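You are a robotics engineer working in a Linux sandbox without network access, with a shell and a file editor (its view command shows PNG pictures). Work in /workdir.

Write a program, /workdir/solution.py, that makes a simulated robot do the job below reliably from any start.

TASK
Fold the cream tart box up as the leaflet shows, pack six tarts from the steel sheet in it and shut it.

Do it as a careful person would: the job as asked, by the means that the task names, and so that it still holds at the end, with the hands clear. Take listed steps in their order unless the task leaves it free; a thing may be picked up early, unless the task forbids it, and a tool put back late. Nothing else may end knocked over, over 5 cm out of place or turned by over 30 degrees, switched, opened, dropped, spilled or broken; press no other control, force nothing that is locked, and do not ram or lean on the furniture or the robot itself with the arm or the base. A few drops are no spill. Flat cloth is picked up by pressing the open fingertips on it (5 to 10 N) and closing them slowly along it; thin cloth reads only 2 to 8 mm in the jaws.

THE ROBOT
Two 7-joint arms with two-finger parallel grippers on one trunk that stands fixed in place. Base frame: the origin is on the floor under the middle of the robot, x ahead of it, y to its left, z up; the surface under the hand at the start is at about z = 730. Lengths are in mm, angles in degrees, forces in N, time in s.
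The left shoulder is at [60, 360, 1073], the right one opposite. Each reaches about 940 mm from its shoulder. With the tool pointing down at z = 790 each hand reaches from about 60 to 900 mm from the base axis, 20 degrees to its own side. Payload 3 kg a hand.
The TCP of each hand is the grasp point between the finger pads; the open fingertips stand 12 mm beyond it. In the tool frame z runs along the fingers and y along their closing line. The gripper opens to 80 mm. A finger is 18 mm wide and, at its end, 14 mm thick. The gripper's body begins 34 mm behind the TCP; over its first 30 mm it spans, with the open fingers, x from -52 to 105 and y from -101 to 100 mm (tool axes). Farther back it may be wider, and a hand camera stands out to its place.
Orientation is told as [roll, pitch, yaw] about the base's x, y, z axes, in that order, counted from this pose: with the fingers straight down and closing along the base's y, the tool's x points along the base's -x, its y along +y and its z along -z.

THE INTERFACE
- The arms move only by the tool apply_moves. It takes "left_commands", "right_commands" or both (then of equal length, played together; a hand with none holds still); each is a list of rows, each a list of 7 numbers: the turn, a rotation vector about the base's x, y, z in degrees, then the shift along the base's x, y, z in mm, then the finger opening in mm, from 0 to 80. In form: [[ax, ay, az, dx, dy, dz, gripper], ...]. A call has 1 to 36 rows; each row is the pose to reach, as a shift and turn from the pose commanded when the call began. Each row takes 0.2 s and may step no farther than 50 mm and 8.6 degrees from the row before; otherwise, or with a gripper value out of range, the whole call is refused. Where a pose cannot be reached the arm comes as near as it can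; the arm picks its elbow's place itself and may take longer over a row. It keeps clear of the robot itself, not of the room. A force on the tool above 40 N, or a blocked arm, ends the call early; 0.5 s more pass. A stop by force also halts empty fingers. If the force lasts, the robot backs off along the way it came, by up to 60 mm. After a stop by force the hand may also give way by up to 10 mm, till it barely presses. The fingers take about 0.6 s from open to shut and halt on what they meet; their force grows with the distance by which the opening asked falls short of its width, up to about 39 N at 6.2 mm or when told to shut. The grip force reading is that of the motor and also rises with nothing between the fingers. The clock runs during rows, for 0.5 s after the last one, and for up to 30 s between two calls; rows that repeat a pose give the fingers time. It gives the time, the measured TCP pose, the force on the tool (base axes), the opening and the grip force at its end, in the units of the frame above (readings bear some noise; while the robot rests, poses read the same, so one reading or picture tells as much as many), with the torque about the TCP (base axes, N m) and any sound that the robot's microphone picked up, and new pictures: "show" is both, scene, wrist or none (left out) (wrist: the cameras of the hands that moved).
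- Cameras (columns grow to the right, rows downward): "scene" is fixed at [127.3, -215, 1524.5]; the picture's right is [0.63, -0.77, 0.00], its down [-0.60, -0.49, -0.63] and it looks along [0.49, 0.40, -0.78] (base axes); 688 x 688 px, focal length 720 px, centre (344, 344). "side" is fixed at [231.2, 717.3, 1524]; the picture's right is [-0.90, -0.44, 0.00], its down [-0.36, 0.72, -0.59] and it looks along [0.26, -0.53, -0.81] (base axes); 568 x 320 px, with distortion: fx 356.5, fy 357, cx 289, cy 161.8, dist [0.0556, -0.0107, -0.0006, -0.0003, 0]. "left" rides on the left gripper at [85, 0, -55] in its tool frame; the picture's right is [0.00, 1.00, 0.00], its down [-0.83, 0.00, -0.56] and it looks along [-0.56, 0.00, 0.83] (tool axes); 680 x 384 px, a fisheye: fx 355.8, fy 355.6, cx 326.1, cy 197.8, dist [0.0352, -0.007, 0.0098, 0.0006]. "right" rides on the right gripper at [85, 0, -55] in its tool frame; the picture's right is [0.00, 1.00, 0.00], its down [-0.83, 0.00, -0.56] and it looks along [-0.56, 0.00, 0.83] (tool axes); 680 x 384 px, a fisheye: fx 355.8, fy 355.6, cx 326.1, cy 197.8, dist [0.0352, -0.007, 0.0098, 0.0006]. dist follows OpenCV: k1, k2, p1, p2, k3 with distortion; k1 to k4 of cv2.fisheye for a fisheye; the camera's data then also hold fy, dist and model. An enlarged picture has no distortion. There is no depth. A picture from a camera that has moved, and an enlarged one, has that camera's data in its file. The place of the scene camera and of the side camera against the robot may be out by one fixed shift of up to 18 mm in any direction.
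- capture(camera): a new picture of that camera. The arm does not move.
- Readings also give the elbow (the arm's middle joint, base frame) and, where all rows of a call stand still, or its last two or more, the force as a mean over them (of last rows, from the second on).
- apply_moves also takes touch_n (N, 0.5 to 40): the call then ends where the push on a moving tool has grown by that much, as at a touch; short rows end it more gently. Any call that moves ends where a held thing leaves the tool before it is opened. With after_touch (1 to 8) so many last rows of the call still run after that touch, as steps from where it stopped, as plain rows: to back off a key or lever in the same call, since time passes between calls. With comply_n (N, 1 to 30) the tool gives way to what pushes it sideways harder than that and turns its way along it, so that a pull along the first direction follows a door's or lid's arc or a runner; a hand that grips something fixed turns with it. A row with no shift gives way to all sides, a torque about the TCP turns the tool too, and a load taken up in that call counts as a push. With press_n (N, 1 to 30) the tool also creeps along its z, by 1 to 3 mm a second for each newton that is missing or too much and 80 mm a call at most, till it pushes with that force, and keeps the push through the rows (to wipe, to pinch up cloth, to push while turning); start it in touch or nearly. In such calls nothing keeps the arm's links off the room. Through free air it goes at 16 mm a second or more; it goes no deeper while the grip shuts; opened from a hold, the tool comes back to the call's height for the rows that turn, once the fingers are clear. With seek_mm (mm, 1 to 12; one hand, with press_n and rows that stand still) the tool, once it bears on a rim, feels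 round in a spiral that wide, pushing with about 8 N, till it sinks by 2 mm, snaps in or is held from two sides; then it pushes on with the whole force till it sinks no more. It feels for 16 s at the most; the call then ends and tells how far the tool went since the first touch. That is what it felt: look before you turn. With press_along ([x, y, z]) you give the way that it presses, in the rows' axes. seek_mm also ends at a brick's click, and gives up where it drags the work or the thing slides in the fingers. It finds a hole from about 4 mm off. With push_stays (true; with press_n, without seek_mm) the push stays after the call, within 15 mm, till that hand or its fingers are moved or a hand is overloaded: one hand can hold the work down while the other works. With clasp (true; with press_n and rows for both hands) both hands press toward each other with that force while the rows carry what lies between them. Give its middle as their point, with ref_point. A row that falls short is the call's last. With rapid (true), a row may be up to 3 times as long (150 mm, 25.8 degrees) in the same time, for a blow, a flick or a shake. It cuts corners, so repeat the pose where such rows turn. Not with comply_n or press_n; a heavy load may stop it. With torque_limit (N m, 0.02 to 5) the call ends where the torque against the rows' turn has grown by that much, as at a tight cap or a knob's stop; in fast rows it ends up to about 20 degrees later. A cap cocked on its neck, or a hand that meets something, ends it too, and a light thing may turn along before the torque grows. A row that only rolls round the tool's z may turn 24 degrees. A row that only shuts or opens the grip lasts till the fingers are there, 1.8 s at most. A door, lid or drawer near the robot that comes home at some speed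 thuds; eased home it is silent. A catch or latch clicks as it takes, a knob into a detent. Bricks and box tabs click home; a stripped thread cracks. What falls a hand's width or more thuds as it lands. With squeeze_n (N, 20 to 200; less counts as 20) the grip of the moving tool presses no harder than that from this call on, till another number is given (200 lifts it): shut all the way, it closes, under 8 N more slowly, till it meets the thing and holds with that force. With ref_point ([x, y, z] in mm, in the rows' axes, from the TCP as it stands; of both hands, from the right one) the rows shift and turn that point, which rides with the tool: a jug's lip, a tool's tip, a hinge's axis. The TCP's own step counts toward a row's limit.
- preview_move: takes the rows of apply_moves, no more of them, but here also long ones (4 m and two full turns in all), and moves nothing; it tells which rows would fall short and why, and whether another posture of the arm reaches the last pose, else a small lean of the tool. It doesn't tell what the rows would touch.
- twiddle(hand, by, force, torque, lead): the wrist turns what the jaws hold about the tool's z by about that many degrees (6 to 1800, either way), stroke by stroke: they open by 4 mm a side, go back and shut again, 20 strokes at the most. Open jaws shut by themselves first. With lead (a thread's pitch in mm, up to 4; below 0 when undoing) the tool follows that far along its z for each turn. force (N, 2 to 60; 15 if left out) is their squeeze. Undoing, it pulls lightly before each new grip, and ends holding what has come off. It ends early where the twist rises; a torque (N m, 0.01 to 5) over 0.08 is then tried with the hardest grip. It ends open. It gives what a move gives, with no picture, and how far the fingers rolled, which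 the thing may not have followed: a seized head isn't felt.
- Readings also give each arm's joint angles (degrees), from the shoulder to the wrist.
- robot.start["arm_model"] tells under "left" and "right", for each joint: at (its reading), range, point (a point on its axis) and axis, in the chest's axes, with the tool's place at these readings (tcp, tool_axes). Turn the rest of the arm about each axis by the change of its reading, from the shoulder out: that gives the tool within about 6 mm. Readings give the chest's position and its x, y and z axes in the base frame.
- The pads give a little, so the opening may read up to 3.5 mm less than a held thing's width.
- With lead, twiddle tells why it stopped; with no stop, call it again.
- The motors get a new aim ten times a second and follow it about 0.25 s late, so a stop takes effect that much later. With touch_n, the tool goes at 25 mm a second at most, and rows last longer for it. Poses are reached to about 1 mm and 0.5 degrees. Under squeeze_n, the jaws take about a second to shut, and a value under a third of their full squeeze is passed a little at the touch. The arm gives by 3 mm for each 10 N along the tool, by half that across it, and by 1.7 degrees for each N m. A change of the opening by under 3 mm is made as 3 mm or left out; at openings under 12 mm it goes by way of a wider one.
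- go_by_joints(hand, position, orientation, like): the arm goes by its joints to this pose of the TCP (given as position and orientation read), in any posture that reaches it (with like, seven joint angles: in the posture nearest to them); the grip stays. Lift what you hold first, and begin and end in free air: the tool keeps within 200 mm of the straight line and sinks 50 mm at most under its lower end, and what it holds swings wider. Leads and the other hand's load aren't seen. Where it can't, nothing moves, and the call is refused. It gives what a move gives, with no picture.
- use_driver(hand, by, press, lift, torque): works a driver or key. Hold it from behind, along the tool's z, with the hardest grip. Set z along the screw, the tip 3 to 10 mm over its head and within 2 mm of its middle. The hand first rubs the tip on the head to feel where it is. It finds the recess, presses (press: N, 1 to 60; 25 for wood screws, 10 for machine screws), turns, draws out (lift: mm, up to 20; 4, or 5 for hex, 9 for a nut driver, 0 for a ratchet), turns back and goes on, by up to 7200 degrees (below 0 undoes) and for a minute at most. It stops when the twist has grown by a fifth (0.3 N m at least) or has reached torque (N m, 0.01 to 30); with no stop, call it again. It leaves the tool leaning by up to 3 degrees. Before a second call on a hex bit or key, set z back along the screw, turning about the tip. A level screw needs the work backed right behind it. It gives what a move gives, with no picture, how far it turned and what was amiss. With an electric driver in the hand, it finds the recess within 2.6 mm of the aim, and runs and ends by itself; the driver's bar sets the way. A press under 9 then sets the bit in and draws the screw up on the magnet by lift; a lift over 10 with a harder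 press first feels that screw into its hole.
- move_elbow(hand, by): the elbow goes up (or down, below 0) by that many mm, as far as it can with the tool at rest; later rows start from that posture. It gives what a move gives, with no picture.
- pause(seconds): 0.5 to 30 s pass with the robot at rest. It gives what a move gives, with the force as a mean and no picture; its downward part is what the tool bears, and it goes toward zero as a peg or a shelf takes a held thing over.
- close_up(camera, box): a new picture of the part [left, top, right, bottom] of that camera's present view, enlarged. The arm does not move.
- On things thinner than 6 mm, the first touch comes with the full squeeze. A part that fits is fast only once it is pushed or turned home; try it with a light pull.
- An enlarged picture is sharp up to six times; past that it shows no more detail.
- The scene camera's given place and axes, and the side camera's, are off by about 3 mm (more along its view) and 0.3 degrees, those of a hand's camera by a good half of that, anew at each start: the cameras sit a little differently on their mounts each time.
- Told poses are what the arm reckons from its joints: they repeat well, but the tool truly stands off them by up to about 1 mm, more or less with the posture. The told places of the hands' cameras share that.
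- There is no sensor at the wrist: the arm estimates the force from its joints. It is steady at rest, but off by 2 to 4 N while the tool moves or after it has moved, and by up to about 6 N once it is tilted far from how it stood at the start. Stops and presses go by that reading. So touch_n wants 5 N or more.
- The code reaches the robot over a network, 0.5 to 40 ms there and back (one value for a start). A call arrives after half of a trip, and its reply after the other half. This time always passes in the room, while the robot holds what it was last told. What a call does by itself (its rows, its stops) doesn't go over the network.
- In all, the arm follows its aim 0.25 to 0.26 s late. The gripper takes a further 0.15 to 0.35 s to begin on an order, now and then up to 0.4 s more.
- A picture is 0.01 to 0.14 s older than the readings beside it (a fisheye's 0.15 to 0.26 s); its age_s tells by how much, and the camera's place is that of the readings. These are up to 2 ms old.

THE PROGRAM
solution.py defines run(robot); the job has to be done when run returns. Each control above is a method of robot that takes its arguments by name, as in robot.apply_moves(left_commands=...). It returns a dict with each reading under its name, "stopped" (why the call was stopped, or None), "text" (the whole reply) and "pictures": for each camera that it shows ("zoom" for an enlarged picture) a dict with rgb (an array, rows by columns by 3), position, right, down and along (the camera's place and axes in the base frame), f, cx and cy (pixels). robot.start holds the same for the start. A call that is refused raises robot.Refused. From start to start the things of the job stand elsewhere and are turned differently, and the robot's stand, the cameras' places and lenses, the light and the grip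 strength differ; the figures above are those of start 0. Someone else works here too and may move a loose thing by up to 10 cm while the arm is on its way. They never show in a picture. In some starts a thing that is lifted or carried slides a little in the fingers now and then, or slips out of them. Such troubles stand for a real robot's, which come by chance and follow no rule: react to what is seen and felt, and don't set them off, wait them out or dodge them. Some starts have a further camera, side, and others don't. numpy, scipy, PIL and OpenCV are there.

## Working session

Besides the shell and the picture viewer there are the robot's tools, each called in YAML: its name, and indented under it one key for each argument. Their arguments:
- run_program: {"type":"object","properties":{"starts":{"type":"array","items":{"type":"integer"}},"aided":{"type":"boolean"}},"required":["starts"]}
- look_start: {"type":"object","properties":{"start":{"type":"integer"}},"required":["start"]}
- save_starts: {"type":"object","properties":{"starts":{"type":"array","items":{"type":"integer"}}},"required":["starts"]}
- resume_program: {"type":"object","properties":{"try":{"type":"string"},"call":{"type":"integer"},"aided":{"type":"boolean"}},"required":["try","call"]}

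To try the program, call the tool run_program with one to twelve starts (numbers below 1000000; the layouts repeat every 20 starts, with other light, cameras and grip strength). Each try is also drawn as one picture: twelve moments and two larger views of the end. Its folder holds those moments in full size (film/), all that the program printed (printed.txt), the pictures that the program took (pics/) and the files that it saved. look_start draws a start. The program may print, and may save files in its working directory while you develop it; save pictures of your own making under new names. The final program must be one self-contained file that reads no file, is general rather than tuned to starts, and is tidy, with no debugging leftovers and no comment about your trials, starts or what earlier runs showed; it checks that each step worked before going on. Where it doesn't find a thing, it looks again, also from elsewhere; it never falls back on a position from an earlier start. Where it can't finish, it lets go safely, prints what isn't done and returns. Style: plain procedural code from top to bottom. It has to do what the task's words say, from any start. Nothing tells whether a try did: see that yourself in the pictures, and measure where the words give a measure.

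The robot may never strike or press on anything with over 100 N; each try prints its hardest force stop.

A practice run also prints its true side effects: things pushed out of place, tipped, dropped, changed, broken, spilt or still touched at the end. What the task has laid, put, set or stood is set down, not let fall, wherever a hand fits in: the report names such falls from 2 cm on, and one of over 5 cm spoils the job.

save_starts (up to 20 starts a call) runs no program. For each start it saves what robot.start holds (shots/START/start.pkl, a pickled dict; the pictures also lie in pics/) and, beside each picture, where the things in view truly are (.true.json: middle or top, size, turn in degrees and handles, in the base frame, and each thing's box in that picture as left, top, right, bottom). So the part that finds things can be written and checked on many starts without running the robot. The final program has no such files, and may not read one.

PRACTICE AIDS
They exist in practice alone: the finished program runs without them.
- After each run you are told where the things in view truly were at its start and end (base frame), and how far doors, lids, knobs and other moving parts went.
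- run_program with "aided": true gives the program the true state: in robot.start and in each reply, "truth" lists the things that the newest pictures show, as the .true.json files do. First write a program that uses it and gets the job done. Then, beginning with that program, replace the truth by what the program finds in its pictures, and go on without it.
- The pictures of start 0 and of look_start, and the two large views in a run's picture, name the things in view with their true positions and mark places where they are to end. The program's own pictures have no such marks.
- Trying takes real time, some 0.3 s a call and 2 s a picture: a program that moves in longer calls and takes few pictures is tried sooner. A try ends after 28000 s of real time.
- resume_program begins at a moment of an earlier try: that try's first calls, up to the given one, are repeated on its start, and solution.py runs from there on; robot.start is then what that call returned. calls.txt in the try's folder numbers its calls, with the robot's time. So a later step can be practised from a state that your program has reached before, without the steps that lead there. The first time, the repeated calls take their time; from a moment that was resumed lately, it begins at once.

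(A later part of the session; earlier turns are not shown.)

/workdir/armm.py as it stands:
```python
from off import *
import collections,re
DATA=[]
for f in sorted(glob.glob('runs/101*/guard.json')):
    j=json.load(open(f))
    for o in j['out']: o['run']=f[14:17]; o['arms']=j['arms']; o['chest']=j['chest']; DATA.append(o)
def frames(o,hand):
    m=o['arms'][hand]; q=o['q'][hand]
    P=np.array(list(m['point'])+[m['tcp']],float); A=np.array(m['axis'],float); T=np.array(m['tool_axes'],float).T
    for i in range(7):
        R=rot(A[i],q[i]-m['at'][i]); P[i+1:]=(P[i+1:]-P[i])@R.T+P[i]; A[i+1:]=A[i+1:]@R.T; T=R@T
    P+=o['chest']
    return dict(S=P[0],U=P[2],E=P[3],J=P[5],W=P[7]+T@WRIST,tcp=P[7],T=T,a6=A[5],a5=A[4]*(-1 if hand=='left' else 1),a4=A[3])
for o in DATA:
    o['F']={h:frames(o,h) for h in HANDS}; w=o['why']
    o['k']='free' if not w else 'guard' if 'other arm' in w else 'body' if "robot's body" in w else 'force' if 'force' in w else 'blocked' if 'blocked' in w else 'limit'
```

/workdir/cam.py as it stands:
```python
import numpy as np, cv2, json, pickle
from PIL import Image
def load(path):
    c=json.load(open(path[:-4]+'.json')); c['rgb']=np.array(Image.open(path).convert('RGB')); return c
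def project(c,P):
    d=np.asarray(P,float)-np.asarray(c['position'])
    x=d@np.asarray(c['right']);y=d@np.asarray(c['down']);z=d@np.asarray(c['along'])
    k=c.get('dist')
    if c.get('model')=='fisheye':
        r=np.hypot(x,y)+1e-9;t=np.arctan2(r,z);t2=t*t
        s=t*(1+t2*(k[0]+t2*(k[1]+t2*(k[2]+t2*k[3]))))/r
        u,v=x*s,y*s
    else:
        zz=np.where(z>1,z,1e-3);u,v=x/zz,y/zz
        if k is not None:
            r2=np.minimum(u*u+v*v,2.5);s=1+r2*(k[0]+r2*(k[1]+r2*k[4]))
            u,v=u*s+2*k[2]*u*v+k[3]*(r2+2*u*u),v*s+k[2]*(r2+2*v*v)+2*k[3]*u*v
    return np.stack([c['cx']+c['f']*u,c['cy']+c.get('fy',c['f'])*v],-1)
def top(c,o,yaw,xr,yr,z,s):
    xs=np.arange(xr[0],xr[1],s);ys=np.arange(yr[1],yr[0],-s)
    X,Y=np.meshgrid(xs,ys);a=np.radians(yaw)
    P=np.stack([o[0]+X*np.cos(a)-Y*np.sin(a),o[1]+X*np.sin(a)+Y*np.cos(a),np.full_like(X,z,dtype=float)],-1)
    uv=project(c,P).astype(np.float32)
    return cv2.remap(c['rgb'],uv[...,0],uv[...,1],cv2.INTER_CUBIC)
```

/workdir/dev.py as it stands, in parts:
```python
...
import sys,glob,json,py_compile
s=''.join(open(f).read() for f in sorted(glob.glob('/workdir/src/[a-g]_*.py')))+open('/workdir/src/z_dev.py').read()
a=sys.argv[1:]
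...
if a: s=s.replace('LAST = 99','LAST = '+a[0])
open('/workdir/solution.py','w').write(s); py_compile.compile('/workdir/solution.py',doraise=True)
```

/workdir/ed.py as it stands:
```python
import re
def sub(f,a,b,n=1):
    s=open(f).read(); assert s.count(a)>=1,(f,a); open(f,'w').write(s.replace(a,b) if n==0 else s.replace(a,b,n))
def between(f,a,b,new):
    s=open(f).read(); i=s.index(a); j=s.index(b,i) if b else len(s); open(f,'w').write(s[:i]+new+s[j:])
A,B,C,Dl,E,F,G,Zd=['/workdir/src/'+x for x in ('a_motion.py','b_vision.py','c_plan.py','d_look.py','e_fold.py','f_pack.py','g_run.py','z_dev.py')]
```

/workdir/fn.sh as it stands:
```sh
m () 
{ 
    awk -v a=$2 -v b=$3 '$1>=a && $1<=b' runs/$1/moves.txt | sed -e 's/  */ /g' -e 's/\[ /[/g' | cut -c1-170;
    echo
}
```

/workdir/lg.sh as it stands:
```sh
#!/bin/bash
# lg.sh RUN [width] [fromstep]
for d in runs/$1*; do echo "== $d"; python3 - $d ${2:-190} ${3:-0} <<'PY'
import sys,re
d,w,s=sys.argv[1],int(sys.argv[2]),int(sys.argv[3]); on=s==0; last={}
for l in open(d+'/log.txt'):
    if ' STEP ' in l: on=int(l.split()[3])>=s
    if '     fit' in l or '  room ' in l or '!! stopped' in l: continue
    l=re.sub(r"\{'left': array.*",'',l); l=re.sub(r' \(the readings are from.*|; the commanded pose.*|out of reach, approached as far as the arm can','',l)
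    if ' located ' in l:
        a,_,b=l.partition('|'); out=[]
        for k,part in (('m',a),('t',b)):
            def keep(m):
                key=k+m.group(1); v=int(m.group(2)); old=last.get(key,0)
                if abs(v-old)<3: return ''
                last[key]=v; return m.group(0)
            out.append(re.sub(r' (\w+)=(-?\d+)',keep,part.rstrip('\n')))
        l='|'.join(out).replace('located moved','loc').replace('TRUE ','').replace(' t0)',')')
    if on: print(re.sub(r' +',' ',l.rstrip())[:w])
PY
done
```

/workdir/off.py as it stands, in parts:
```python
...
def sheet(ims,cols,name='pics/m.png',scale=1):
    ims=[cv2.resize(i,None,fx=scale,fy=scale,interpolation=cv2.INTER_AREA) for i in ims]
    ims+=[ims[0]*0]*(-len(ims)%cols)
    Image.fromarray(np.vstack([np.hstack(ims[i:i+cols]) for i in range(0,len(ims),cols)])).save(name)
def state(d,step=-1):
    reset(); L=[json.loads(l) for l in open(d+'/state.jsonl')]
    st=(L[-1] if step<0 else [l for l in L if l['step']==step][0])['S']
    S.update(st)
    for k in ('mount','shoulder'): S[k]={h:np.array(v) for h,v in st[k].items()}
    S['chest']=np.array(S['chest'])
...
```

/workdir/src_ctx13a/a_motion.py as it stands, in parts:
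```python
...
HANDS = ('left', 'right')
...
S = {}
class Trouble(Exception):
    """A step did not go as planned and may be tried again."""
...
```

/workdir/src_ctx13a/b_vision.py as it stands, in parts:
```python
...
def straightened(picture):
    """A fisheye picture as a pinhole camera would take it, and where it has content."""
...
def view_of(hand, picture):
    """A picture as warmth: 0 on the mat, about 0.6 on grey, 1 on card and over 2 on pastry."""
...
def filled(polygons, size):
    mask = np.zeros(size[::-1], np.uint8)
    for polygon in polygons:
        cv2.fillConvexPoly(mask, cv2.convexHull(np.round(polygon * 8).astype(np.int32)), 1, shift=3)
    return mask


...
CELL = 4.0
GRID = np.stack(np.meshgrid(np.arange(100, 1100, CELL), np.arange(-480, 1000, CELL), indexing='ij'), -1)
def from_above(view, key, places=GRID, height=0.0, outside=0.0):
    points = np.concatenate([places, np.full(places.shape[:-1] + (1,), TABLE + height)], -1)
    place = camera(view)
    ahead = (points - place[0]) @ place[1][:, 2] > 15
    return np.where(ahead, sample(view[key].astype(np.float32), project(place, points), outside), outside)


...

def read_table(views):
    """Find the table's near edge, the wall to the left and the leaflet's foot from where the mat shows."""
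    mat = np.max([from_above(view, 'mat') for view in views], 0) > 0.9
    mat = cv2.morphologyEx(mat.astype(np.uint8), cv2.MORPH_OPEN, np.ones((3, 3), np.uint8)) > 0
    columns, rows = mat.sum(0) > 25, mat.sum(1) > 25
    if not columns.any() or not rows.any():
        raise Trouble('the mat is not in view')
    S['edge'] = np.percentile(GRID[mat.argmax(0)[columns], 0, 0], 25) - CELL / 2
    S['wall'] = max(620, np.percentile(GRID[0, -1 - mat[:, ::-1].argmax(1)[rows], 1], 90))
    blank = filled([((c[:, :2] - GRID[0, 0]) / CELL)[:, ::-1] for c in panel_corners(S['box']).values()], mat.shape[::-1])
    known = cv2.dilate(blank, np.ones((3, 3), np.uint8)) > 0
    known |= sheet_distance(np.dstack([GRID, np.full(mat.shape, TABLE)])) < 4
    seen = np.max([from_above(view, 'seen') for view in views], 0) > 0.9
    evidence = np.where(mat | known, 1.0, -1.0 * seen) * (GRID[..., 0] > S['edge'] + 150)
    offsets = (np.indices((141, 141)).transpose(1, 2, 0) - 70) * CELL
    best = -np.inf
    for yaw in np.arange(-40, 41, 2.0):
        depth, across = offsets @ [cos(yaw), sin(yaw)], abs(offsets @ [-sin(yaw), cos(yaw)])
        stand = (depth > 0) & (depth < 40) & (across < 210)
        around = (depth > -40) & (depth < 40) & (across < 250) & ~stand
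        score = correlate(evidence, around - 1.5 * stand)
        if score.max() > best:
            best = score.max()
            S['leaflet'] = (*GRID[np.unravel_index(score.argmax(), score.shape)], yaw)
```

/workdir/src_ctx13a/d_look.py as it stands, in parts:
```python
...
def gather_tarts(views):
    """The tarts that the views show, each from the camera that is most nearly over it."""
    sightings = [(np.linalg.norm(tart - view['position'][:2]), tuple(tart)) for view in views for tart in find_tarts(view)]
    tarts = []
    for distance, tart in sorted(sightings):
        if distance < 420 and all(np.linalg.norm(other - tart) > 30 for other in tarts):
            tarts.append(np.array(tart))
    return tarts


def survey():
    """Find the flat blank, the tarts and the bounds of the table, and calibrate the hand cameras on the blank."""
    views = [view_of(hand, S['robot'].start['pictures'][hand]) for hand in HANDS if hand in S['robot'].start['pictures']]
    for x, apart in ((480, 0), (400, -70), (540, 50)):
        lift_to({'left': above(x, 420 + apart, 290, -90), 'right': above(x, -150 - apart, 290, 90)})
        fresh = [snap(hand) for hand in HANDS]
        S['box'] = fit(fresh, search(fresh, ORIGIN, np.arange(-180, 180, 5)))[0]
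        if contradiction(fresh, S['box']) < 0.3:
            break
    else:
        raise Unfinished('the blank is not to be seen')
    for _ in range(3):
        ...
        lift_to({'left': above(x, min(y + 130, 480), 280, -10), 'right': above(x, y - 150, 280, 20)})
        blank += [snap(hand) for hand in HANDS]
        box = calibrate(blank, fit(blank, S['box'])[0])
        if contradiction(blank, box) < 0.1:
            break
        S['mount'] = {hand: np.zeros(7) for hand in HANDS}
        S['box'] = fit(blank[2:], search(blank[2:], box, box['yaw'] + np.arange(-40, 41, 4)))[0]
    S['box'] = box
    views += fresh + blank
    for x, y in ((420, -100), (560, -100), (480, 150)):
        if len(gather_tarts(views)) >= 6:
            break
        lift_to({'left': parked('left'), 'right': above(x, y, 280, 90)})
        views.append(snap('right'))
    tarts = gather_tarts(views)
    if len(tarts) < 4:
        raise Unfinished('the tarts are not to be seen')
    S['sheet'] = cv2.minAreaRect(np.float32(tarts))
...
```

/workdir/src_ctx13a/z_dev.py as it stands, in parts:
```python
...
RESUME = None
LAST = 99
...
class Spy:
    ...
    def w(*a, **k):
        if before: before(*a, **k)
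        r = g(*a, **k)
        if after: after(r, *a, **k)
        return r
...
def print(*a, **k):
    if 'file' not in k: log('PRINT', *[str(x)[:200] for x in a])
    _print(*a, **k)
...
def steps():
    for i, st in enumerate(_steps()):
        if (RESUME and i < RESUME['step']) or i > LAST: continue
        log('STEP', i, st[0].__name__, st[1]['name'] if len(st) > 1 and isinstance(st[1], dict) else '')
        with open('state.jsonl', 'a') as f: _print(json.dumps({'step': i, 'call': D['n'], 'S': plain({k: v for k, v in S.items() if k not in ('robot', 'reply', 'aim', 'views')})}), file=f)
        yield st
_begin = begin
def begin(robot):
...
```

```bash
cd /workdir && . fn.sh; m 100_start56 155 186;  m 100_start58 228 259; grep -n "STEP 7" -A28 runs/100_start58/log.txt | grep -v " fit" | cut -c1-200 | tail -3
```

```text
155 348.4 press_down L* [54.8 90.9 3.1] F [-5.3 2.7 19.4] g79.8/0.1 sw -6 ey 323 | R [-18.3 -204.8 80.1] F [0.2 -0.3 -0.2] g13.9/0.1 sw -5 ey -208 | 
156 349.1 press_down L* [54.8 90.9 3.1] F [-6.5 3.6 24.7] g79.8/0.0 sw -6 ey 323 | R [-18.5 -204.8 80.1] F [0.2 -0.3 -0.1] g13.9/0.0 sw -5 ey -208 | 
157 350.8 skim_height L [54.8 90.9 3.1] F [-6.8 3.5 25.9] g79.8/0.0 sw -6 ey 323 | R* [-18.1 -195.6 3. ] F [0.5 -1.4 -0.8] g13.9/0.0 sw -7 ey -175 | 
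158 352.8 skim_height L [54.9 90.9 3.1] F [-6.2 3.5 24.6] g79.8/0.0 sw -6 ey 323 | R* [-18.7 -195.1 0.7] F [-2.7 -1.3 3.6] g13.9/0.0 sw -7 ey -174 | 
159 353.9 skim_height L [54.9 90.9 3.1] F [-6.6 3.7 25.2] g79.8/0.0 sw -6 ey 323 | R* [-18.1 -195.6 1.8] F [-0.1 -1. -0.5] g13.9/0.0 sw -7 ey -175 | 
160 355.6 push_edge L [55.3 91.3 3.1] F [-4.5 4.7 25.4] g79.8/0.1 sw -6 ey 323 | R* [-18.7 -189.8 1. ] F [-1.6 -12. -0.1] g12.5/0.0 sw -6 ey -172 | 
161 356.3 push_edge L [55.5 91.7 3.4] F [-2.3 6. 27.4] g79.8/0.1 sw -6 ey 325 | R* [-18.7 -189. 0.9] F [-1.7 -14.4 0.8] g12.2/0.1 sw -6 ey -171 | 
162 357.1 push_edge L [56.2 92.2 3.3] F [-1. 8.1 26.5] g79.8/0.1 sw -6 ey 325 | R* [-18.3 -188.2 1.1] F [-3.6 -17. 1.9] g11.9/0.2 sw -6 ey -171 | 
163 360.6 lift_front_edge L [56.5 93. 3.1] F [-0.8 9.4 26.2] g79.8/0.0 sw -6 ey 325 | R* [-18.5 -165.4 47.8] F [-1.9 -5.7 1.9] g13.3/0.1 sw -14 ey -210 | 
164 362.9 lift_front_edge L [56.4 92.9 3.1] F [-0.8 9.1 26.3] g79.8/0.1 sw -6 ey 325 | R* [-18.9 -197.5 4.1] F [-1.5 1.4 3.8] g13.6/0.0 sw -15 ey -211 | 
165 370.7 roll_front L [56.5 92.6 3.1] F [-1.1 8.5 26.3] g79.8/0.0 sw -6 ey 325 | R* [-67.4 -78. 68.8] F [2.9 -1.3 1.7] g38.0/0.1 sw -13 ey -192 | 
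166 373.4 roll_front L [57.8 93. 3.4] F [0.3 -2.6 4.8] g79.8/0.1 sw -5 ey 325 | R* [-66.4 -74.3 48. ] F [-0.4 -1.3 2.5] g38.0/0.0 sw -5 ey -165 | 
167 374.4 let_go L* [57.2 92.1 3.2] F [-2. 1.2 13. ] g79.8/0.0 sw -5 ey 325 | R [-66.4 -74.6 47.9] F [-0.6 -1.2 4.3] g38.0/0.6 sw -5 ey -164 | 
168 375.9 let_go L [57.2 92.1 3.2] F [-2.1 1.1 12.8] g79.8/0.0 sw -5 ey 325 | R* [-66.4 -74.6 47.9] F [-0.6 -1.3 4.4] g38.0/0.6 sw -5 ey -164 | 
169 378.6 let_go L* [57.2 92.8 85.9] F [0.2 -0.2 0. ] g80.0/0.0 sw -1 ey 342 | R* [-66.9 -75.8 87.8] F [0.5 0.4 -1.5] g38.0/0.1 sw -4 ey -183 | 
170 382.1 go L* [40.7 191.8 275.9] F [-0.1 0.6 0.7] g80.0/0.2 sw 1 ey 352 | R* [-56.9 -61.8 277.8] F [0.1 -1.5 -1.7] g79.8/0.1 sw 0 ey -253 | 
173 384.5 go L* [41.7 191.1 279.9] F [-0.6 0. 0.1] g80.0/0.1 sw 1 ey 352 | R* [-57.2 -60.3 279.5] F [0.4 -1.4 -1. ] g79.8/0.1 sw 0 ey -253 | 
176 390.7 go L* [54.5 92.4 142.4] F [0.4 0.6 1.8] g80.0/0.0 sw 2 ey 365 | R* [-98.8 -244.2 145.5] F [0.1 -0.3 -0.7] g13.6/0.0 sw -1 ey -284 | 
178 395.5 go L* [54.8 92.2 78.3] F [2.4 0.2 -0.2] g80.0/0.1 sw 37 ey 478 | R* [-17.9 -204.2 79.5] F [1.4 -0.7 -0.4] g13.6/0.1 sw -3 ey -207 | 
181 397.3 press_down L* [55.1 91.9 5.2] F [0.8 0.7 1. ] g80.0/0.1 sw 55 ey 505 | R [-18.3 -204.5 79.7] F [0.2 -0.6 -0.6] g13.6/0.1 sw -3 ey -207 | 
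182 398.8 press_down L* [55.3 92.1 3. ] F [-2.4 2.9 24.1] g80.0/0.3 sw 56 ey 506 | R [-18.5 -204.5 79.9] F [0.4 -0.5 -0.7] g13.6/0.1 sw -3 ey -207 | 
183 399.5 press_down L* [55.3 92.1 3. ] F [-2.3 2.9 24.1] g80.0/0.1 sw 56 ey 506 | R [-18.5 -204.5 79.9] F [0.4 -0.5 -0.6] g13.6/0.0 sw -3 ey -207 | 
184 407.7 roll_front L [55.3 92. 3. ] F [-1.6 2.5 23.3] g80.0/0.2 sw 56 ey 506 | R* [-68.2 -72.3 43.2] F [-4.7 -6.8 16.4] g38.0/2.4 sw -10 ey -170 | 
185 409.1 roll_front L [56.2 92.7 3.2] F [-0.1 1.5 4.1] g80.0/0.2 sw 55 ey 507 | R* [-67.1 -75.4 38. ] F [-0.7 -1.6 2.3] g37.7/0.3 sw -6 ey -158 | 
186 410.0 let_go L* [56.1 92.8 3.1] F [-1.8 2.7 14.7] g80.0/0.4 sw 55 ey 508 | R [-67. -75.2 38.3] F [0.4 -1.5 2.7] g37.7/0.0 sw -6 ey -159 | 

230 478.2 press_down L* [55.6 91.9 6.3] F [-1. -1. 0.4] g79.8/0.0 sw 59 ey 613 | R [-17.6 -205.6 80.6] F [0.2 1.9 0.4] g14.3/0.0 sw -1 ey -171 | 
231 479.8 press_down L* [55.2 91.6 2.8] F [-3.1 3.5 22.6] g79.4/0.0 sw 59 ey 615 | R [-17.9 -205.6 80.8] F [0.1 2.1 0.3] g14.3/0.2 sw -1 ey -171 | 
232 480.5 press_down L* [55.2 91.6 2.8] F [-3.4 3.6 23.2] g79.4/0.1 sw 60 ey 615 | R [-18. -205.6 80.9] F [0.1 2. 0.4] g14.3/0.1 sw -1 ey -171 | 
233 488.6 roll_front L [55.3 91.4 2.8] F [-3.1 3.4 23.2] g79.4/0.0 sw 60 ey 615 | R* [-68.4 -74.6 63.8] F [0.9 -1.6 4.1] g38.1/0.1 sw -7 ey -147 | 
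234 491.7 roll_front L [55.3 91.4 2.8] F [-2.9 2.8 23.2] g79.4/0.0 sw 60 ey 615 | R* [-68.5 -69.3 12.2] F [1.1 3.1 3.7] g38.8/1.1 sw -1 ey -110 | 
235 493.0 roll_front L [55.4 91.3 2.8] F [-2.7 3.1 23. ] g79.4/0.0 sw 60 ey 615 | R* [-69. -65.7 10.6] F [0. 0.3 4.8] g25.9/2.9 sw -1 ey -108 | 
236 494.4 roll_front L [55.4 91.4 3.1] F [-0.9 -0.9 1.9] g79.8/0.0 sw 60 ey 615 | R* [-69. -69.1 10.3] F [0.5 1.7 0.7] g17.1/2.5 sw -1 ey -109 | 
237 495.7 roll_front L* [55.5 91.3 2.8] F [-3.1 2.2 26.2] g79.8/0.0 sw 60 ey 616 | R* [-68.4 -68.9 10.8] F [-1.4 -2.3 2.9] g17.5/5.5 sw -1 ey -109 | 
238 497.1 roll_front L [55.5 91.2 3.1] F [-0.6 -0.3 1.4] g79.8/0.0 sw 59 ey 616 | R* [-68.2 -72. 11.4] F [0.1 3.3 -0.3] g10.5/3.1 sw -1 ey -110 | 
239 498.3 roll_front L* [55.4 91.2 2.8] F [-2.1 1.1 24.2] g79.8/0.3 sw 60 ey 616 | R* [-68. -72.8 11.6] F [-2.1 -1.5 1.7] g11.5/3.7 sw -1 ey -110 | 
240 500.1 roll_front L [55.5 91.1 3. ] F [-2. 1.4 24.5] g79.8/0.1 sw 60 ey 616 | R* [-68.2 -73.7 14.7] F [-1.5 0.8 -3.1] g8.8/24.7 sw -0 ey -111 | 
241 501.2 roll_front L [55.6 91.3 2.9] F [-2. 1.2 24.5] g79.8/0.1 sw 60 ey 616 | R* [-68.1 -74. 14. ] F [-2.2 1.3 -2.8] g9.1/5.7 sw -1 ey -111 | 
242 503.4 roll_front L [55.6 91.3 2.8] F [-1.6 0.8 24.1] g79.8/0.0 sw 60 ey 616 | R* [-66.3 -74.2 7.8] F [-1.8 -2.7 7.3] g9.1/6.3 sw -1 ey -109 | 
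243 505.1 roll_front L [55.6 91.2 2.8] F [-1.6 0.7 24. ] g79.8/0.3 sw 60 ey 616 | R* [-68.9 -73.6 24.7] F [1.3 4.3 0.8] g30.8/1.6 sw -1 ey -115 | 
244 506.9 lift_off L* [55.5 92.4 6.2] F [-0.7 -0.2 -1.9] g79.8/0.1 sw 59 ey 615 | R [-67.7 -74.9 24.7] F [1. 1.5 2.3] g29.7/0.7 sw -1 ey -115 | 
245 509.7 let_go L* [55.2 92.6 89.9] F [1.1 -1.3 -0.5] g79.8/0.0 sw 48 ey 583 | R* [-67.9 -74.1 90. ] F [0.7 1.9 -0.3] g30.1/1.2 sw -1 ey -137 | 
246 513.2 go L* [42.9 167.2 279.1] F [-1.2 -2.3 -0.8] g79.8/0.1 sw 33 ey 527 | R* [-74.3 -76.5 279.6] F [-0. 1.6 -0.2] g80.1/0.0 sw 3 ey -206 | 
250 519.1 go L* [55.6 92.5 143.2] F [-0.3 -1. -0.3] g79.8/0.1 sw 2 ey 371 | R* [-102. -237.7 145. ] F [0.3 2.3 1.5] g14.0/0.0 sw -1 ey -240 | 
252 525.4 go L* [55.4 91.9 78.1] F [0.2 0.4 0. ] g79.8/0.1 sw 50 ey 600 | R* [-18.6 -205.2 79.7] F [0.9 1.4 0.6] g14.0/0.0 sw -1 ey -176 | 
255 527.1 press_down L* [55. 91.9 5.8] F [-0.3 -1.2 1.3] g79.8/0.0 sw 59 ey 621 | R [-18.6 -205.1 79.9] F [0.7 1.1 0.1] g14.0/0.0 sw -1 ey -176 | 
256 528.6 press_down L* [54.9 91.9 3.3] F [-2.1 2.6 23.5] g79.8/0.1 sw 59 ey 621 | R [-19. -205.1 80.1] F [0.9 1.1 0. ] g14.0/0.1 sw -1 ey -176 | 
257 529.4 press_down L* [54.9 91.9 3.3] F [-2.4 3.1 26.9] g79.8/0.2 sw 59 ey 621 | R [-19. -205.1 80.2] F [0.9 1.1 0. ] g14.0/0.0 sw -1 ey -176 | 
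258 534.5 roll_front L [57.4 93.3 3.5] F [0.2 -0.4 4.6] g79.8/0.0 sw 59 ey 621 | R* [-65. -64.1 52.3] F [-1.6 -2. 6. ] g38.1/0.7 sw -11 ey -131 | 
259 535.4 let_go L* [57.4 93.3 3.4] F [-1.5 1.3 14.1] g79.8/0.0 sw 59 ey 621 | R [-65. -64. 52.3] F [-1.7 -2.4 6.6] g38.5/1.1 sw -11 ey -131 | 

77- 183   390   pushed 7 [ -2. -15.   6.]
78- 186   396    !!  ['right hand out of reach, approached as far as the arm can: row 30 (row 30: the arm would meet the other arm; short by 7.0 mm and 0.0 degrees)']
79- 186   403 PRINT Trouble: a hand fell short of its aim
```

```bash
cd /workdir && grep -h "  survey" runs/099*/log.txt runs/100*/log.txt | sed -e 's/{.left.*//' -e 's/.*edge/edge/' | paste <(ls -d runs/099* runs/100* | sed 's/.*start//') - ; python3 -c "
from off import *
ims=[]
for s in (44,47,48,51):
    d=glob.glob('runs/*_start%d'%s); d=[x for x in d if x[5:8] in('099','100')][0]
    state(d,1); call=[json.loads(l) for l in open(d+'/state.jsonl')][1]['call']
    caps=[int(c[0]) for c in (l.split() for l in open(d+'/calls.txt')) if c[-1]=='capture' and int(c[0])<=call]
    nums=sorted(int(os.path.basename(f).split('_')[0]) for f in glob.glob(d+'/pics/*.png'))
    V=[]
    for f in sorted(glob.glob(d+'/pics/*.png'))[:len(caps)+4]:
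        h=os.path.basename(f)[:-4].split('_')[1]
        if h in HANDS: c=load(f); v=view_of(h,c); v['pic']=c; V.append(v)
    V=V[:len(caps)+2]
    print(s,len(V),[t.round().tolist() for t in gather_tarts(V)])
    im=np.zeros(GRID.shape[:2]+(3,),np.float32); w=np.zeros(GRID.shape[:2],np.float32)+1e-9
    for v in V:
        rgb=straightened(v['pic'])[0]
        for k in range(3): v['c%d'%k]=rgb[...,k]
        sn=(from_above(v,'seen')>.9)/(np.linalg.norm(GRID-v['position'][:2],axis=-1)+50)**6
        im+=np.dstack([from_above(v,'c%d'%k) for k in range(3)])*sn[...,None]*1e15; w+=sn*1e15
    im=(im/w[...,None]).astype(np.uint8).copy()
    mat=np.max([from_above(v,'mat') for v in V],0)>.9
    for t in gather_tarts(V): cv2.circle(im,tuple(int(x) for x in ((t-GRID[0,0])/CELL)[::-1]),8,(255,0,0),1)
    ims+=[im[::-1,::-1],np.dstack([mat*255]*3).astype(np.uint8)[::-1,::-1]]
sheet(ims,2,scale=1.3)
"
```

```text
40	edge 390.0 wall 828.0 leaflet [748. 196.   2.] [553.3 -16.5] [146.1  74.5] 
42	edge 238.0 wall 784.0 leaflet [656. 268.  -6.] [390.5 -47.9] [ 74.4 145.6] 
43	edge 238.0 wall 780.0 leaflet [680. 248.   8.] [397.9 -71. ] [145.1  75.9] 
46	edge 338.0 wall 780.0 leaflet [752. 228.  -2.] [572.8 -66.9] [ 74.  146.7] 
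47	edge 290.0 wall 680.0 leaflet [736. -20.  12.] [ 475.2 -308.4] [145.1 390.7] 
53	edge 238.0 wall 680.0 leaflet [724.  32.   2.] [ 447.6 -157.7] [ 73.7 147.6] 
44	edge 290.0 wall 994.4 leaflet [644. 288.   2.] [ 543.4 -148.8] [ 73.7 145.2] 
45	edge 238.0 wall 728.0 leaflet [608. 304.  -6.] [ 475.5 -119.1] [ 74.9 146.1] 
48	edge 286.0 wall 780.0 leaflet [644. 208.  -2.] [ 436.9 -217.6] [379.5 149.1] 
49	edge 286.0 wall 780.0 leaflet [672. 288.  -6.] [431.3 -70.8] [144.8  77.3] 
50	edge 238.0 wall 780.0 leaflet [664. 124.  10.] [466.4 -62.9] [145.7  75.6] 
51	edge 338.0 wall 732.0 leaflet [776. 128.  12.] [ 565.  -199.3] [145.  270.4] 
52	edge 242.0 wall 784.0 leaflet [712. 124.   2.] [340.8 -94.9] [145.3  73.7] 
54	edge 390.0 wall 780.0 leaflet [820. 248.  -2.] [635.9 -47.1] [ 74.9 147.3] 
55	edge 238.0 wall 732.0 leaflet [632. 244.  -6.] [ 383.3 -128. ] [ 73.4 145.2] 
56	edge 338.0 wall 680.0 leaflet [740.  96. -10.] [ 551.2 -169.3] [ 73.4 145.4] 
57	edge 286.0 wall 628.0 leaflet [724.  76. -14.] [ 479.9 -222. ] [ 74.6 145.7] 
58	edge 338.0 wall 784.0 leaflet [704. 312.  -2.] [608.4 -74.5] [145.4  75.8] 
44 12 [[464.0, -168.0], [535.0, -185.0], [605.0, -202.0], [482.0, -96.0], [552.0, -113.0], [622.0, -130.0]]
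47 8 [[451.0, -191.0], [522.0, -176.0], [380.0, -205.0], [436.0, -119.0], [507.0, -104.0], [365.0, -132.0], [451.0, -513.0]]
48 8 [[512.0, -116.0], [439.0, -108.0], [503.0, -410.0], [367.0, -101.0], [376.0, -25.0], [519.0, -43.0], [447.0, -35.0]]
51 8 [[490.0, -141.0], [562.0, -138.0], [487.0, -68.0], [559.0, -64.0], [634.0, -136.0], [634.0, -332.0], [632.0, -61.0]]
```

View /workdir/pics/m.png

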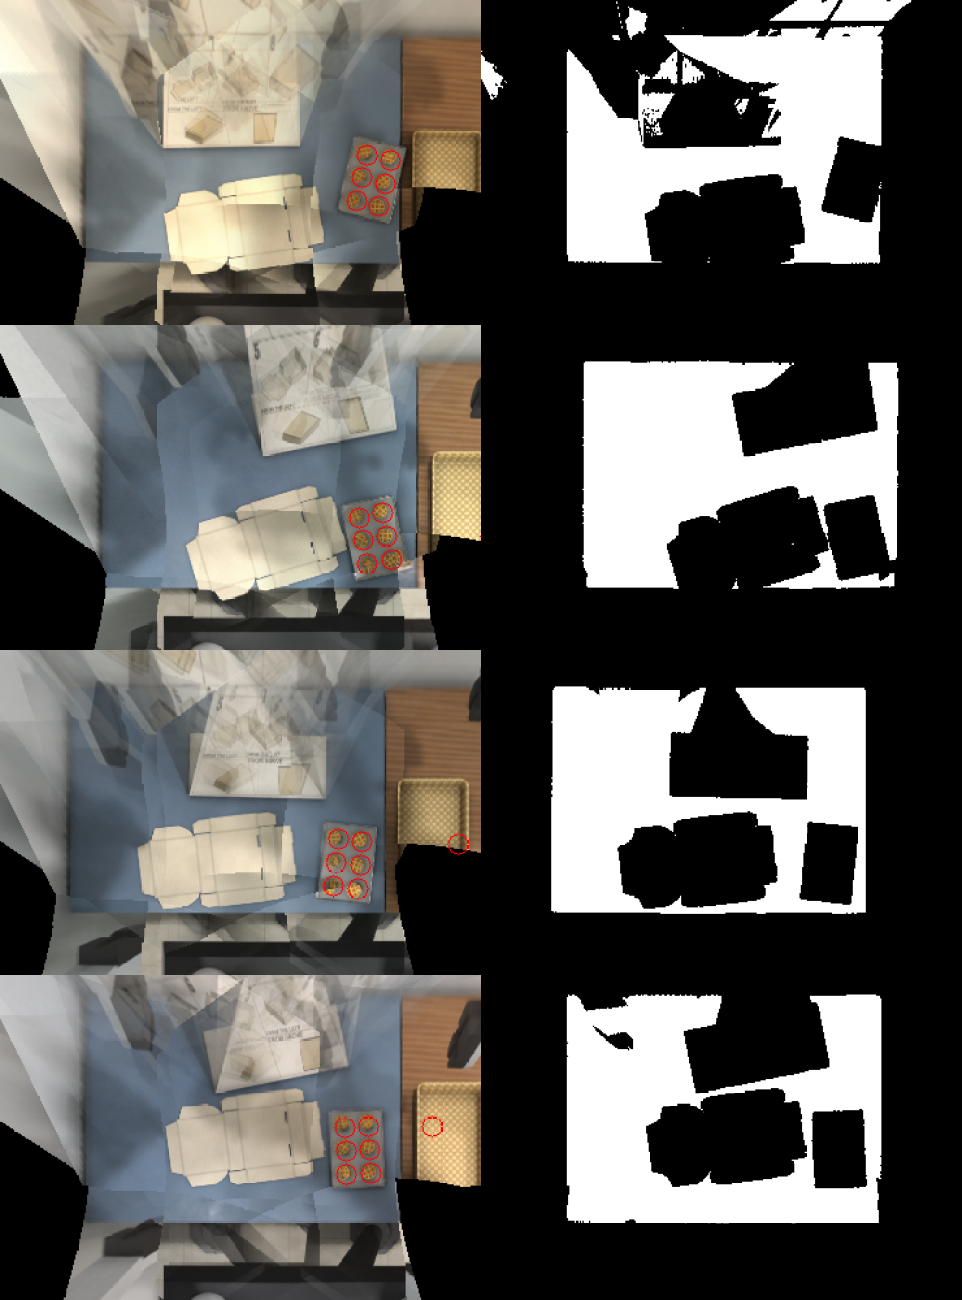

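```bash
cd /workdir && python3 - <<'EOF'
from ed import *
between(B,'def read_table(views):','    blank = filled(','''def mat_map(views):
    """Where the mat shows from above in any of the views."""
    mat = np.max([from_above(view, 'mat') for view in views], 0) > 0.9
    return cv2.morphologyEx(mat.astype(np.uint8), cv2.MORPH_OPEN, np.ones((3, 3), np.uint8)) > 0


def find_bounds(views):
    """Find the table's near edge, the wall to the left and the mat's end to the right."""
    mat = mat_map(views)
    columns, rows = mat.sum(0) > 25, mat.sum(1) > 25
    if not columns.any() or not rows.any():
        raise Trouble('the mat is not in view')
    S['edge'] = np.percentile(GRID[mat.argmax(0)[columns], 0, 0], 25) - CELL / 2
    S['mat end'] = np.percentile(GRID[0, mat.argmax(1)[rows], 1], 20)
    S['wall'] = max(620, np.percentile(GRID[0, -1 - mat[:, ::-1].argmax(1)[rows], 1], 80))


def find_leaflet(views):
    """Find the leaflet's foot as a long straight gap in the mat."""
    mat = mat_map(views)
''')
sub(Dl,"""        if distance < 420 and all(""","""        if distance < 420 and tart[1] > S['mat end'] - 15 and all(""")
sub(Dl,"""    views = [view_of(hand, S['robot'].start['pictures'][hand]) for hand in HANDS if hand in S['robot'].start['pictures']]
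    for x, apart""","""    for x, apart""")
sub(Dl,"""    views += fresh + blank
""","""    views = fresh + blank + [view_of(hand, S['robot'].start['pictures'][hand]) for hand in HANDS]
    find_bounds(views)
""")
sub(Dl,"    read_table(views)","    find_leaflet(views)")
EOF
cat > t_sv.py <<'EOF'
from off import *
for d in sorted(glob.glob('runs/099*')+glob.glob('runs/100*'),key=lambda d:int(d.split('start')[1])):
    state(d,1); call=[json.loads(l) for l in open(d+'/state.jsonl')][1]['call']; old=(S['edge'],S['wall'],np.array(S['leaflet'])); S['mat']={}
    caps=[int(c[0]) for c in (l.split() for l in open(d+'/calls.txt')) if c[-1]=='capture' and int(c[0])<=call]
    F=[f for f in sorted(glob.glob(d+'/pics/*.png')) if f[:-4].split('_')[-1] in HANDS][:len(caps)+2]
    V=[view_of(f[:-4].split('_')[-1],load(f)) for f in F[2:]+F[:2]]
    find_bounds(V); t=gather_tarts(V); S['sheet']=cv2.minAreaRect(np.float32(t)); find_leaflet(V)
    print(d[5:],len(V),'edge',S['edge'],'wall',S['wall'],'end',S['mat end'],len(t),np.array(S['sheet'][1]),'miny %.0f'%min(x[1] for x in t),np.array(S['leaflet']),'old',*old)
EOF
python3 t_sv.py
```

```text
099_start40 8 edge 390.0 wall 828.0 end -136.0 6 [146.14  74.52] miny -59 [748. 196.   2.] old 390.0 828.0 [748. 196.   2.]
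099_start42 8 edge 238.0 wall 784.0 end -184.0 6 [ 74.4 145.6] miny -89 [656. 268.  -6.] old 238.0 784.0 [656. 268.  -6.]
099_start43 8 edge 238.0 wall 780.0 end -184.0 6 [145.12  75.85] miny -113 [680. 248.   8.] old 238.0 780.0 [680. 248.   8.]
100_start44 12 edge 290.0 wall 732.0 end -232.0 6 [ 73.71 145.21] miny -202 [644. 292.   2.] old 290.0 994.4 [644. 288.   2.]
100_start45 8 edge 238.0 wall 728.0 end -232.0 6 [ 74.92 146.15] miny -167 [608. 304.  -6.] old 238.0 728.0 [608. 304.  -6.]
099_start46 8 edge 338.0 wall 780.0 end -184.0 6 [ 73.98 146.75] miny -113 [752. 228.  -2.] old 338.0 780.0 [752. 228.  -2.]
099_start47 8 edge 290.0 wall 680.0 end -284.0 6 [145.85  74.75] miny -205 [736. -20.  12.] old 290.0 680.0 [736. -20.  12.]
100_start48 8 edge 286.0 wall 780.0 end -184.0 6 [ 76.41 145.1 ] miny -116 [644. 208.  -2.] old 286.0 780.0 [644. 208.  -2.]
100_start49 8 edge 286.0 wall 780.0 end -184.0 6 [144.76  77.26] miny -116 [672. 288.  -6.] old 286.0 780.0 [672. 288.  -6.]
100_start50 8 edge 238.0 wall 780.0 end -184.0 6 [145.72  75.62] miny -121 [664. 124.  10.] old 238.0 780.0 [664. 124.  10.]
100_start51 8 edge 338.0 wall 732.0 end -232.0 6 [144.95  74.4 ] miny -141 [776. 128.  12.] old 338.0 732.0 [776. 128.  12.]
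100_start52 8 edge 242.0 wall 784.0 end -184.0 6 [145.29  73.73] miny -169 [712. 124.   2.] old 242.0 784.0 [712. 124.   2.]
099_start53 8 edge 238.0 wall 680.0 end -284.0 6 [ 73.72 147.63] miny -218 [724.  32.   2.] old 238.0 680.0 [724.  32.   2.]
100_start54 8 edge 390.0 wall 780.0 end -184.0 6 [ 74.93 147.25] miny -104 [820. 248.  -2.] old 390.0 780.0 [820. 248.  -2.]
100_start55 8 edge 238.0 wall 732.0 end -232.0 6 [ 73.38 145.24] miny -166 [632. 244.  -6.] old 238.0 732.0 [632. 244.  -6.]
100_start56 8 edge 338.0 wall 680.0 end -284.0 6 [ 73.38 145.4 ] miny -210 [740.  96. -10.] old 338.0 680.0 [740.  96. -10.]
100_start57 8 edge 286.0 wall 628.0 end -336.0 6 [ 74.57 145.67] miny -268 [724.  76. -14.] old 286.0 628.0 [724.  76. -14.]
100_start58 8 edge 338.0 wall 784.0 end -184.0 6 [145.37  75.77] miny -154 [704. 312.  -2.] old 338.0 784.0 [704. 312.  -2.]
```

```bash
cd /workdir && ./dev.py 0 && python3 - <<'EOF'
s=open('/workdir/solution.py').read()
s=s.replace("if (RESUME and i < RESUME['step']) or i > LAST: continue","if (RESUME and i < RESUME['step']) or i > LAST + 1: continue").replace("        yield st\n","        if i <= LAST: yield st\n")
open('/workdir/solution.py','w').write(s)
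z=open('/workdir/src/z_dev.py').read()
z=z.replace("if (RESUME and i < RESUME['step']) or i > LAST: continue","if (RESUME and i < RESUME['step']) or i > LAST + 1: continue").replace("        yield st\n","        if i <= LAST: yield st\n")
open('/workdir/src/z_dev.py','w').write(z)
EOF
```

```text
(no output)
```

run_program:
  starts: [41,59]
  aided: true

```text
start 41: the program ran to its end; ended at 15 s after 11 calls; force stops 0; side effects: none; picture: runs/104_start41/film.png
truly, at the start (base frame, mm): cream tart box middle [488.0, 308.0, 731.0], turned 43.0 degrees; tart middle [587.0, 66.0, 744.0], turned -149.0 degrees; cream tart box inside top [487.0, 309.0, 733.0], turned 43.0 degrees; tart middle [451.0, 14.0, 744.0], turned 111.0 degrees; tart middle [477.0, -55.0, 744.0], turned 136.0 degrees; tart middle [545.0, -29.0, 744.0], turned -174.0 degrees; tart middle [519.0, 40.0, 744.0], turned 161.0 degrees; tart middle [613.0, -4.0, 744.0], turned -124.0 degrees; cream tart box left side middle [404.0, 231.0, 731.0], turned to 0.0 degrees (shut 90.0, open 0.0); basket middle [505.0, -275.0, 748.0], turned -90.0 degrees; cream tart box left front ear middle [473.0, 156.0, 731.0], turned to -0.0 degrees (shut 90.0, open 0.0); cream tart box front wall middle [555.0, 235.0, 731.0], turned to -0.0 degrees (shut 90.0, open 0.0); cream tart box wall top middle [573.0, 216.0, 731.0], turned to -0.0 degrees (shut 90.0, open 0.0); cream tart box inner wall middle [590.0, 197.0, 731.0], turned to 0.0 degrees (shut 90.0, open 0.0); cream tart box left back ear middle [337.0, 304.0, 731.0], turned to 0.0 degrees (shut 90.0, open 0.0); steel sheet middle [532.0, 5.0, 734.0], turned -69.0 degrees
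truly, at the end (base frame, mm): cream tart box middle [488.0, 308.0, 731.0], turned 43.0 degrees; tart middle [587.0, 66.0, 744.0], turned -149.0 degrees; cream tart box inside top [487.0, 309.0, 733.0], turned 43.0 degrees; tart middle [451.0, 14.0, 744.0], turned 111.0 degrees; tart middle [477.0, -55.0, 744.0], turned 136.0 degrees; tart middle [545.0, -29.0, 744.0], turned -174.0 degrees; tart middle [519.0, 40.0, 744.0], turned 161.0 degrees; tart middle [613.0, -4.0, 744.0], turned -124.0 degrees; cream tart box lid middle [357.0, 451.0, 731.0], turned to -0.0 degrees (shut 90.0, open 0.0); cream tart box left side middle [404.0, 231.0, 731.0], turned to 0.0 degrees (shut 90.0, open 0.0); cream tart box right lid wing middle [432.0, 523.0, 731.0], turned to 0.0 degrees (shut 90.0, open 0.0); cream tart box lid flap middle [297.0, 517.0, 731.0], turned to 0.0 degrees (shut 90.0, open 0.0); cream tart box left front ear middle [473.0, 156.0, 731.0], turned to -0.0 degrees (shut 90.0, open 0.0); cream tart box back wall middle [421.0, 381.0, 731.0], turned to -0.0 degrees (shut 90.0, open 0.0); cream tart box left back ear middle [337.0, 304.0, 731.0], turned to 0.0 degrees (shut 90.0, open 0.0); cream tart box right back ear middle [505.0, 458.0, 731.0], turned to 0.0 degrees (shut 90.0, open 0.0)
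truly, parts that move: cream tart box left side turns from 90 (shut) to 0 (open) degrees: 0 at the start, 0 to 0 on the way, 0 at the end; cream tart box left front ear turns from 90 (shut) to 0 (open) degrees: -0 at the start, -0 to -0 on the way, -0 at the end; cream tart box front wall turns from 90 (shut) to 0 (open) degrees: -0 at the start, -0 to -0 on the way, -0 at the end; cream tart box wall top turns from 90 (shut) to 0 (open) degrees: -0 at the start, -0 to -0 on the way, -0 at the end; cream tart box inner wall turns from 90 (shut) to 0 (open) degrees: 0 at the start, 0 to 0 on the way, 0 at the end; cream tart box left back ear turns from 90 (shut) to 0 (open) degrees: 0 at the start, 0 to 0 on the way, 0 at the end; cream tart box right back ear turns from 90 (shut) to 0 (open) degrees: 0 at the start, 0 to 0 on the way, 0 at the end; cream tart box back wall turns from 90 (shut) to 0 (open) degrees: -0 at the start, -0 to -0 on the way, -0 at the end
The box is folded, packed and shut.

start 59: the program ran to its end; ended at 12 s after 9 calls; force stops 0; side effects: none; picture: runs/104_start59/film.png
truly, at the start (base frame, mm): cream tart box middle [542.0, 249.0, 731.0], turned 26.0 degrees; tart middle [640.0, -107.0, 744.0], turned 172.0 degrees; cream tart box inside top [542.0, 251.0, 733.0], turned 26.0 degrees; tart middle [559.0, -43.0, 744.0], turned 97.0 degrees; tart middle [713.0, -98.0, 744.0], turned -138.0 degrees; tart middle [631.0, -34.0, 744.0], turned 147.0 degrees; tart middle [703.0, -25.0, 744.0], turned -163.0 degrees; tart middle [568.0, -117.0, 744.0], turned 122.0 degrees; basket middle [605.0, -325.0, 748.0], turned -90.0 degrees; cream tart box right front ear middle [689.0, 208.0, 731.0], turned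 to -0.0 degrees (shut 90.0, open 0.0); cream tart box front wall middle [586.0, 160.0, 731.0], turned to -0.0 degrees (shut 90.0, open 0.0); cream tart box right side middle [645.0, 299.0, 731.0], turned to 0.0 degrees (shut 90.0, open 0.0); cream tart box wall top middle [597.0, 137.0, 731.0], turned to -0.0 degrees (shut 90.0, open 0.0); cream tart box inner wall middle [608.0, 114.0, 731.0], turned to 0.0 degrees (shut 90.0, open 0.0); leaflet middle [882.0, 301.0, 863.0], turned -83.0 degrees; steel sheet middle [636.0, -71.0, 734.0], turned -83.0 degrees
truly, at the end (base frame, mm): cream tart box middle [542.0, 249.0, 731.0], turned 26.0 degrees; tart middle [640.0, -107.0, 744.0], turned 172.0 degrees; cream tart box inside top [542.0, 251.0, 733.0], turned 26.0 degrees; tart middle [559.0, -43.0, 744.0], turned 97.0 degrees; tart middle [713.0, -98.0, 744.0], turned -138.0 degrees; tart middle [631.0, -34.0, 744.0], turned 147.0 degrees; tart middle [703.0, -25.0, 744.0], turned -163.0 degrees; tart middle [568.0, -117.0, 744.0], turned 122.0 degrees; cream tart box lid middle [458.0, 423.0, 731.0], turned to -0.0 degrees (shut 90.0, open 0.0); cream tart box left side middle [440.0, 199.0, 731.0], turned to 0.0 degrees (shut 90.0, open 0.0); cream tart box left front ear middle [485.0, 108.0, 731.0], turned to -0.0 degrees (shut 90.0, open 0.0); cream tart box lid flap middle [418.0, 503.0, 731.0], turned to 0.0 degrees (shut 90.0, open 0.0); cream tart box left lid wing middle [363.0, 380.0, 731.0], turned to 0.0 degrees (shut 90.0, open 0.0); cream tart box back wall middle [499.0, 338.0, 731.0], turned to -0.0 degrees (shut 90.0, open 0.0); cream tart box right lid wing middle [550.0, 471.0, 731.0], turned to 0.0 degrees (shut 90.0, open 0.0); cream tart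 box front wall middle [586.0, 160.0, 731.0], turned to -0.0 degrees (shut 90.0, open 0.0)
truly, parts that move: cream tart box right front ear turns from 90 (shut) to 0 (open) degrees: -0 at the start, -0 to -0 on the way, -0 at the end; cream tart box front wall turns from 90 (shut) to 0 (open) degrees: -0 at the start, -0 to -0 on the way, -0 at the end; cream tart box right side turns from 90 (shut) to 0 (open) degrees: 0 at the start, 0 to 0 on the way, 0 at the end; cream tart box wall top turns from 90 (shut) to 0 (open) degrees: -0 at the start, -0 to -0 on the way, -0 at the end; cream tart box inner wall turns from 90 (shut) to 0 (open) degrees: 0 at the start, 0 to 0 on the way, 0 at the end; cream tart box lid turns from 90 (shut) to 0 (open) degrees: -0 at the start, -0 to -0 on the way, -0 at the end; cream tart box back wall turns from 90 (shut) to 0 (open) degrees: -0 at the start, -0 to -0 on the way, -0 at the end; cream tart box right lid wing turns from 90 (shut) to 0 (open) degrees: 0 at the start, 0 to 0 on the way, 0 at the end
The box is folded, packed and shut.
```

```bash
cd /workdir && ./lg.sh 104 200; cat > t_g1.py <<'EOF'
from armm import *
o=DATA[0]
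for h in HANDS:
    m=o['arms'][h]; print(h, np.array(m['range']).tolist(), np.array(m['at']))
    print({k:v.round(2).tolist() for k,v in o['F'][h].items()})
print(collections.Counter(o['k'] for o in DATA)); print(DATA[0].keys())
print(collections.Counter(re.sub(r'[\d.]+','#',o['why'] or '')[:110] for o in DATA).most_common(12))
EOF
python3 t_g1.py
```

```text
== runs/104_start41
 0 0 STEP 0 survey
 11 15 survey (489.0 307.1 42.6) TRUE (488 308 43 t0) edge 290.0 wall 828.0 leaflet [672. 380. -2.] [531.8 4.5] [145.6 76. ]
 11 15 STEP 1 do_flap right side
 11 15 PRINT The box is folded, packed and shut.
== runs/104_start59
 0 0 STEP 0 survey
 9 12 survey (541.8 247.4 26.1) TRUE (542 249 26 t0) edge 386.0 wall 780.0 leaflet [784. 288. 6.] [634.4 -72.1] [144.8 73.8]
 9 12 STEP 1 do_flap right side
 9 12 PRINT The box is folded, packed and shut.
left [[-164.0, 164.0], [-99.0, 99.0], [-164.0, 164.0], [6.0, 174.0], [-164.0, 164.0], [-33.0, 179.0], [-209.0, 119.0]] [  4.16  -8.3    3.47 132.01   0.53  56.27   7.2 ]
{'S': [60.1, 360.0, 1073.1], 'U': [-6.85, 376.43, 1381.5], 'E': [65.46, 340.86, 1399.11], 'J': [294.12, 246.74, 1094.0], 'W': [376.53, 215.68, 1094.06], 'tcp': [376.81, 215.94, 887.06], 'T': [[-0.98, 0.19, 0.0], [0.19, 0.98, 0.0], [-0.0, 0.0, -1.0]], 'a6': [0.35, 0.94, 0.0], 'a5': [0.42, -0.16, -0.89], 'a4': [0.43, 0.9, 0.05]}
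right [[-164.0, 164.0], [-99.0, 99.0], [-164.0, 164.0], [6.0, 174.0], [-164.0, 164.0], [-33.0, 179.0], [-209.0, 119.0]] [ 23.26   2.12   4.39 121.42  -0.21  56.5   27.71]
{'S': [60.1, -360.0, 1073.1], 'U': [3.78, -410.16, 1379.98], 'E': [50.16, -344.68, 1399.13], 'J': [211.52, -149.75, 1098.72], 'W': [269.68, -83.65, 1098.81], 'tcp': [270.22, -83.97, 891.81], 'T': [[-0.19, -0.98, 0.0], [-0.98, 0.19, -0.0], [0.0, -0.0, -1.0]], 'a6': [-0.75, 0.66, -0.0], 'a5': [0.31, 0.35, -0.88], 'a4': [-0.81, 0.59, -0.05]}
Counter({'guard': 379, 'free': 375, 'limit': 16, 'force': 15, 'body': 12})
dict_keys(['q', 'why', 'mover', 'p', 'run', 'arms', 'chest', 'F', 'k'])
[('', 375), ('the arm would meet the other arm', 293), ('stopped in row # (right hand): the force on the tool passed its limit at # N (the readings are from after the ', 50), ('stopped in row # (left hand): the force on the tool passed its limit at # N (the readings are from after the s', 49), ('the arm is stretched', 15), ("the arm would meet the robot's body", 12), ('stopped in row # (left hand): the arm was blocked (arm near the other arm); the commanded pose is now the meas', 2), ('joint #, # at its end (# is at the shoulder)', 1)]
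```

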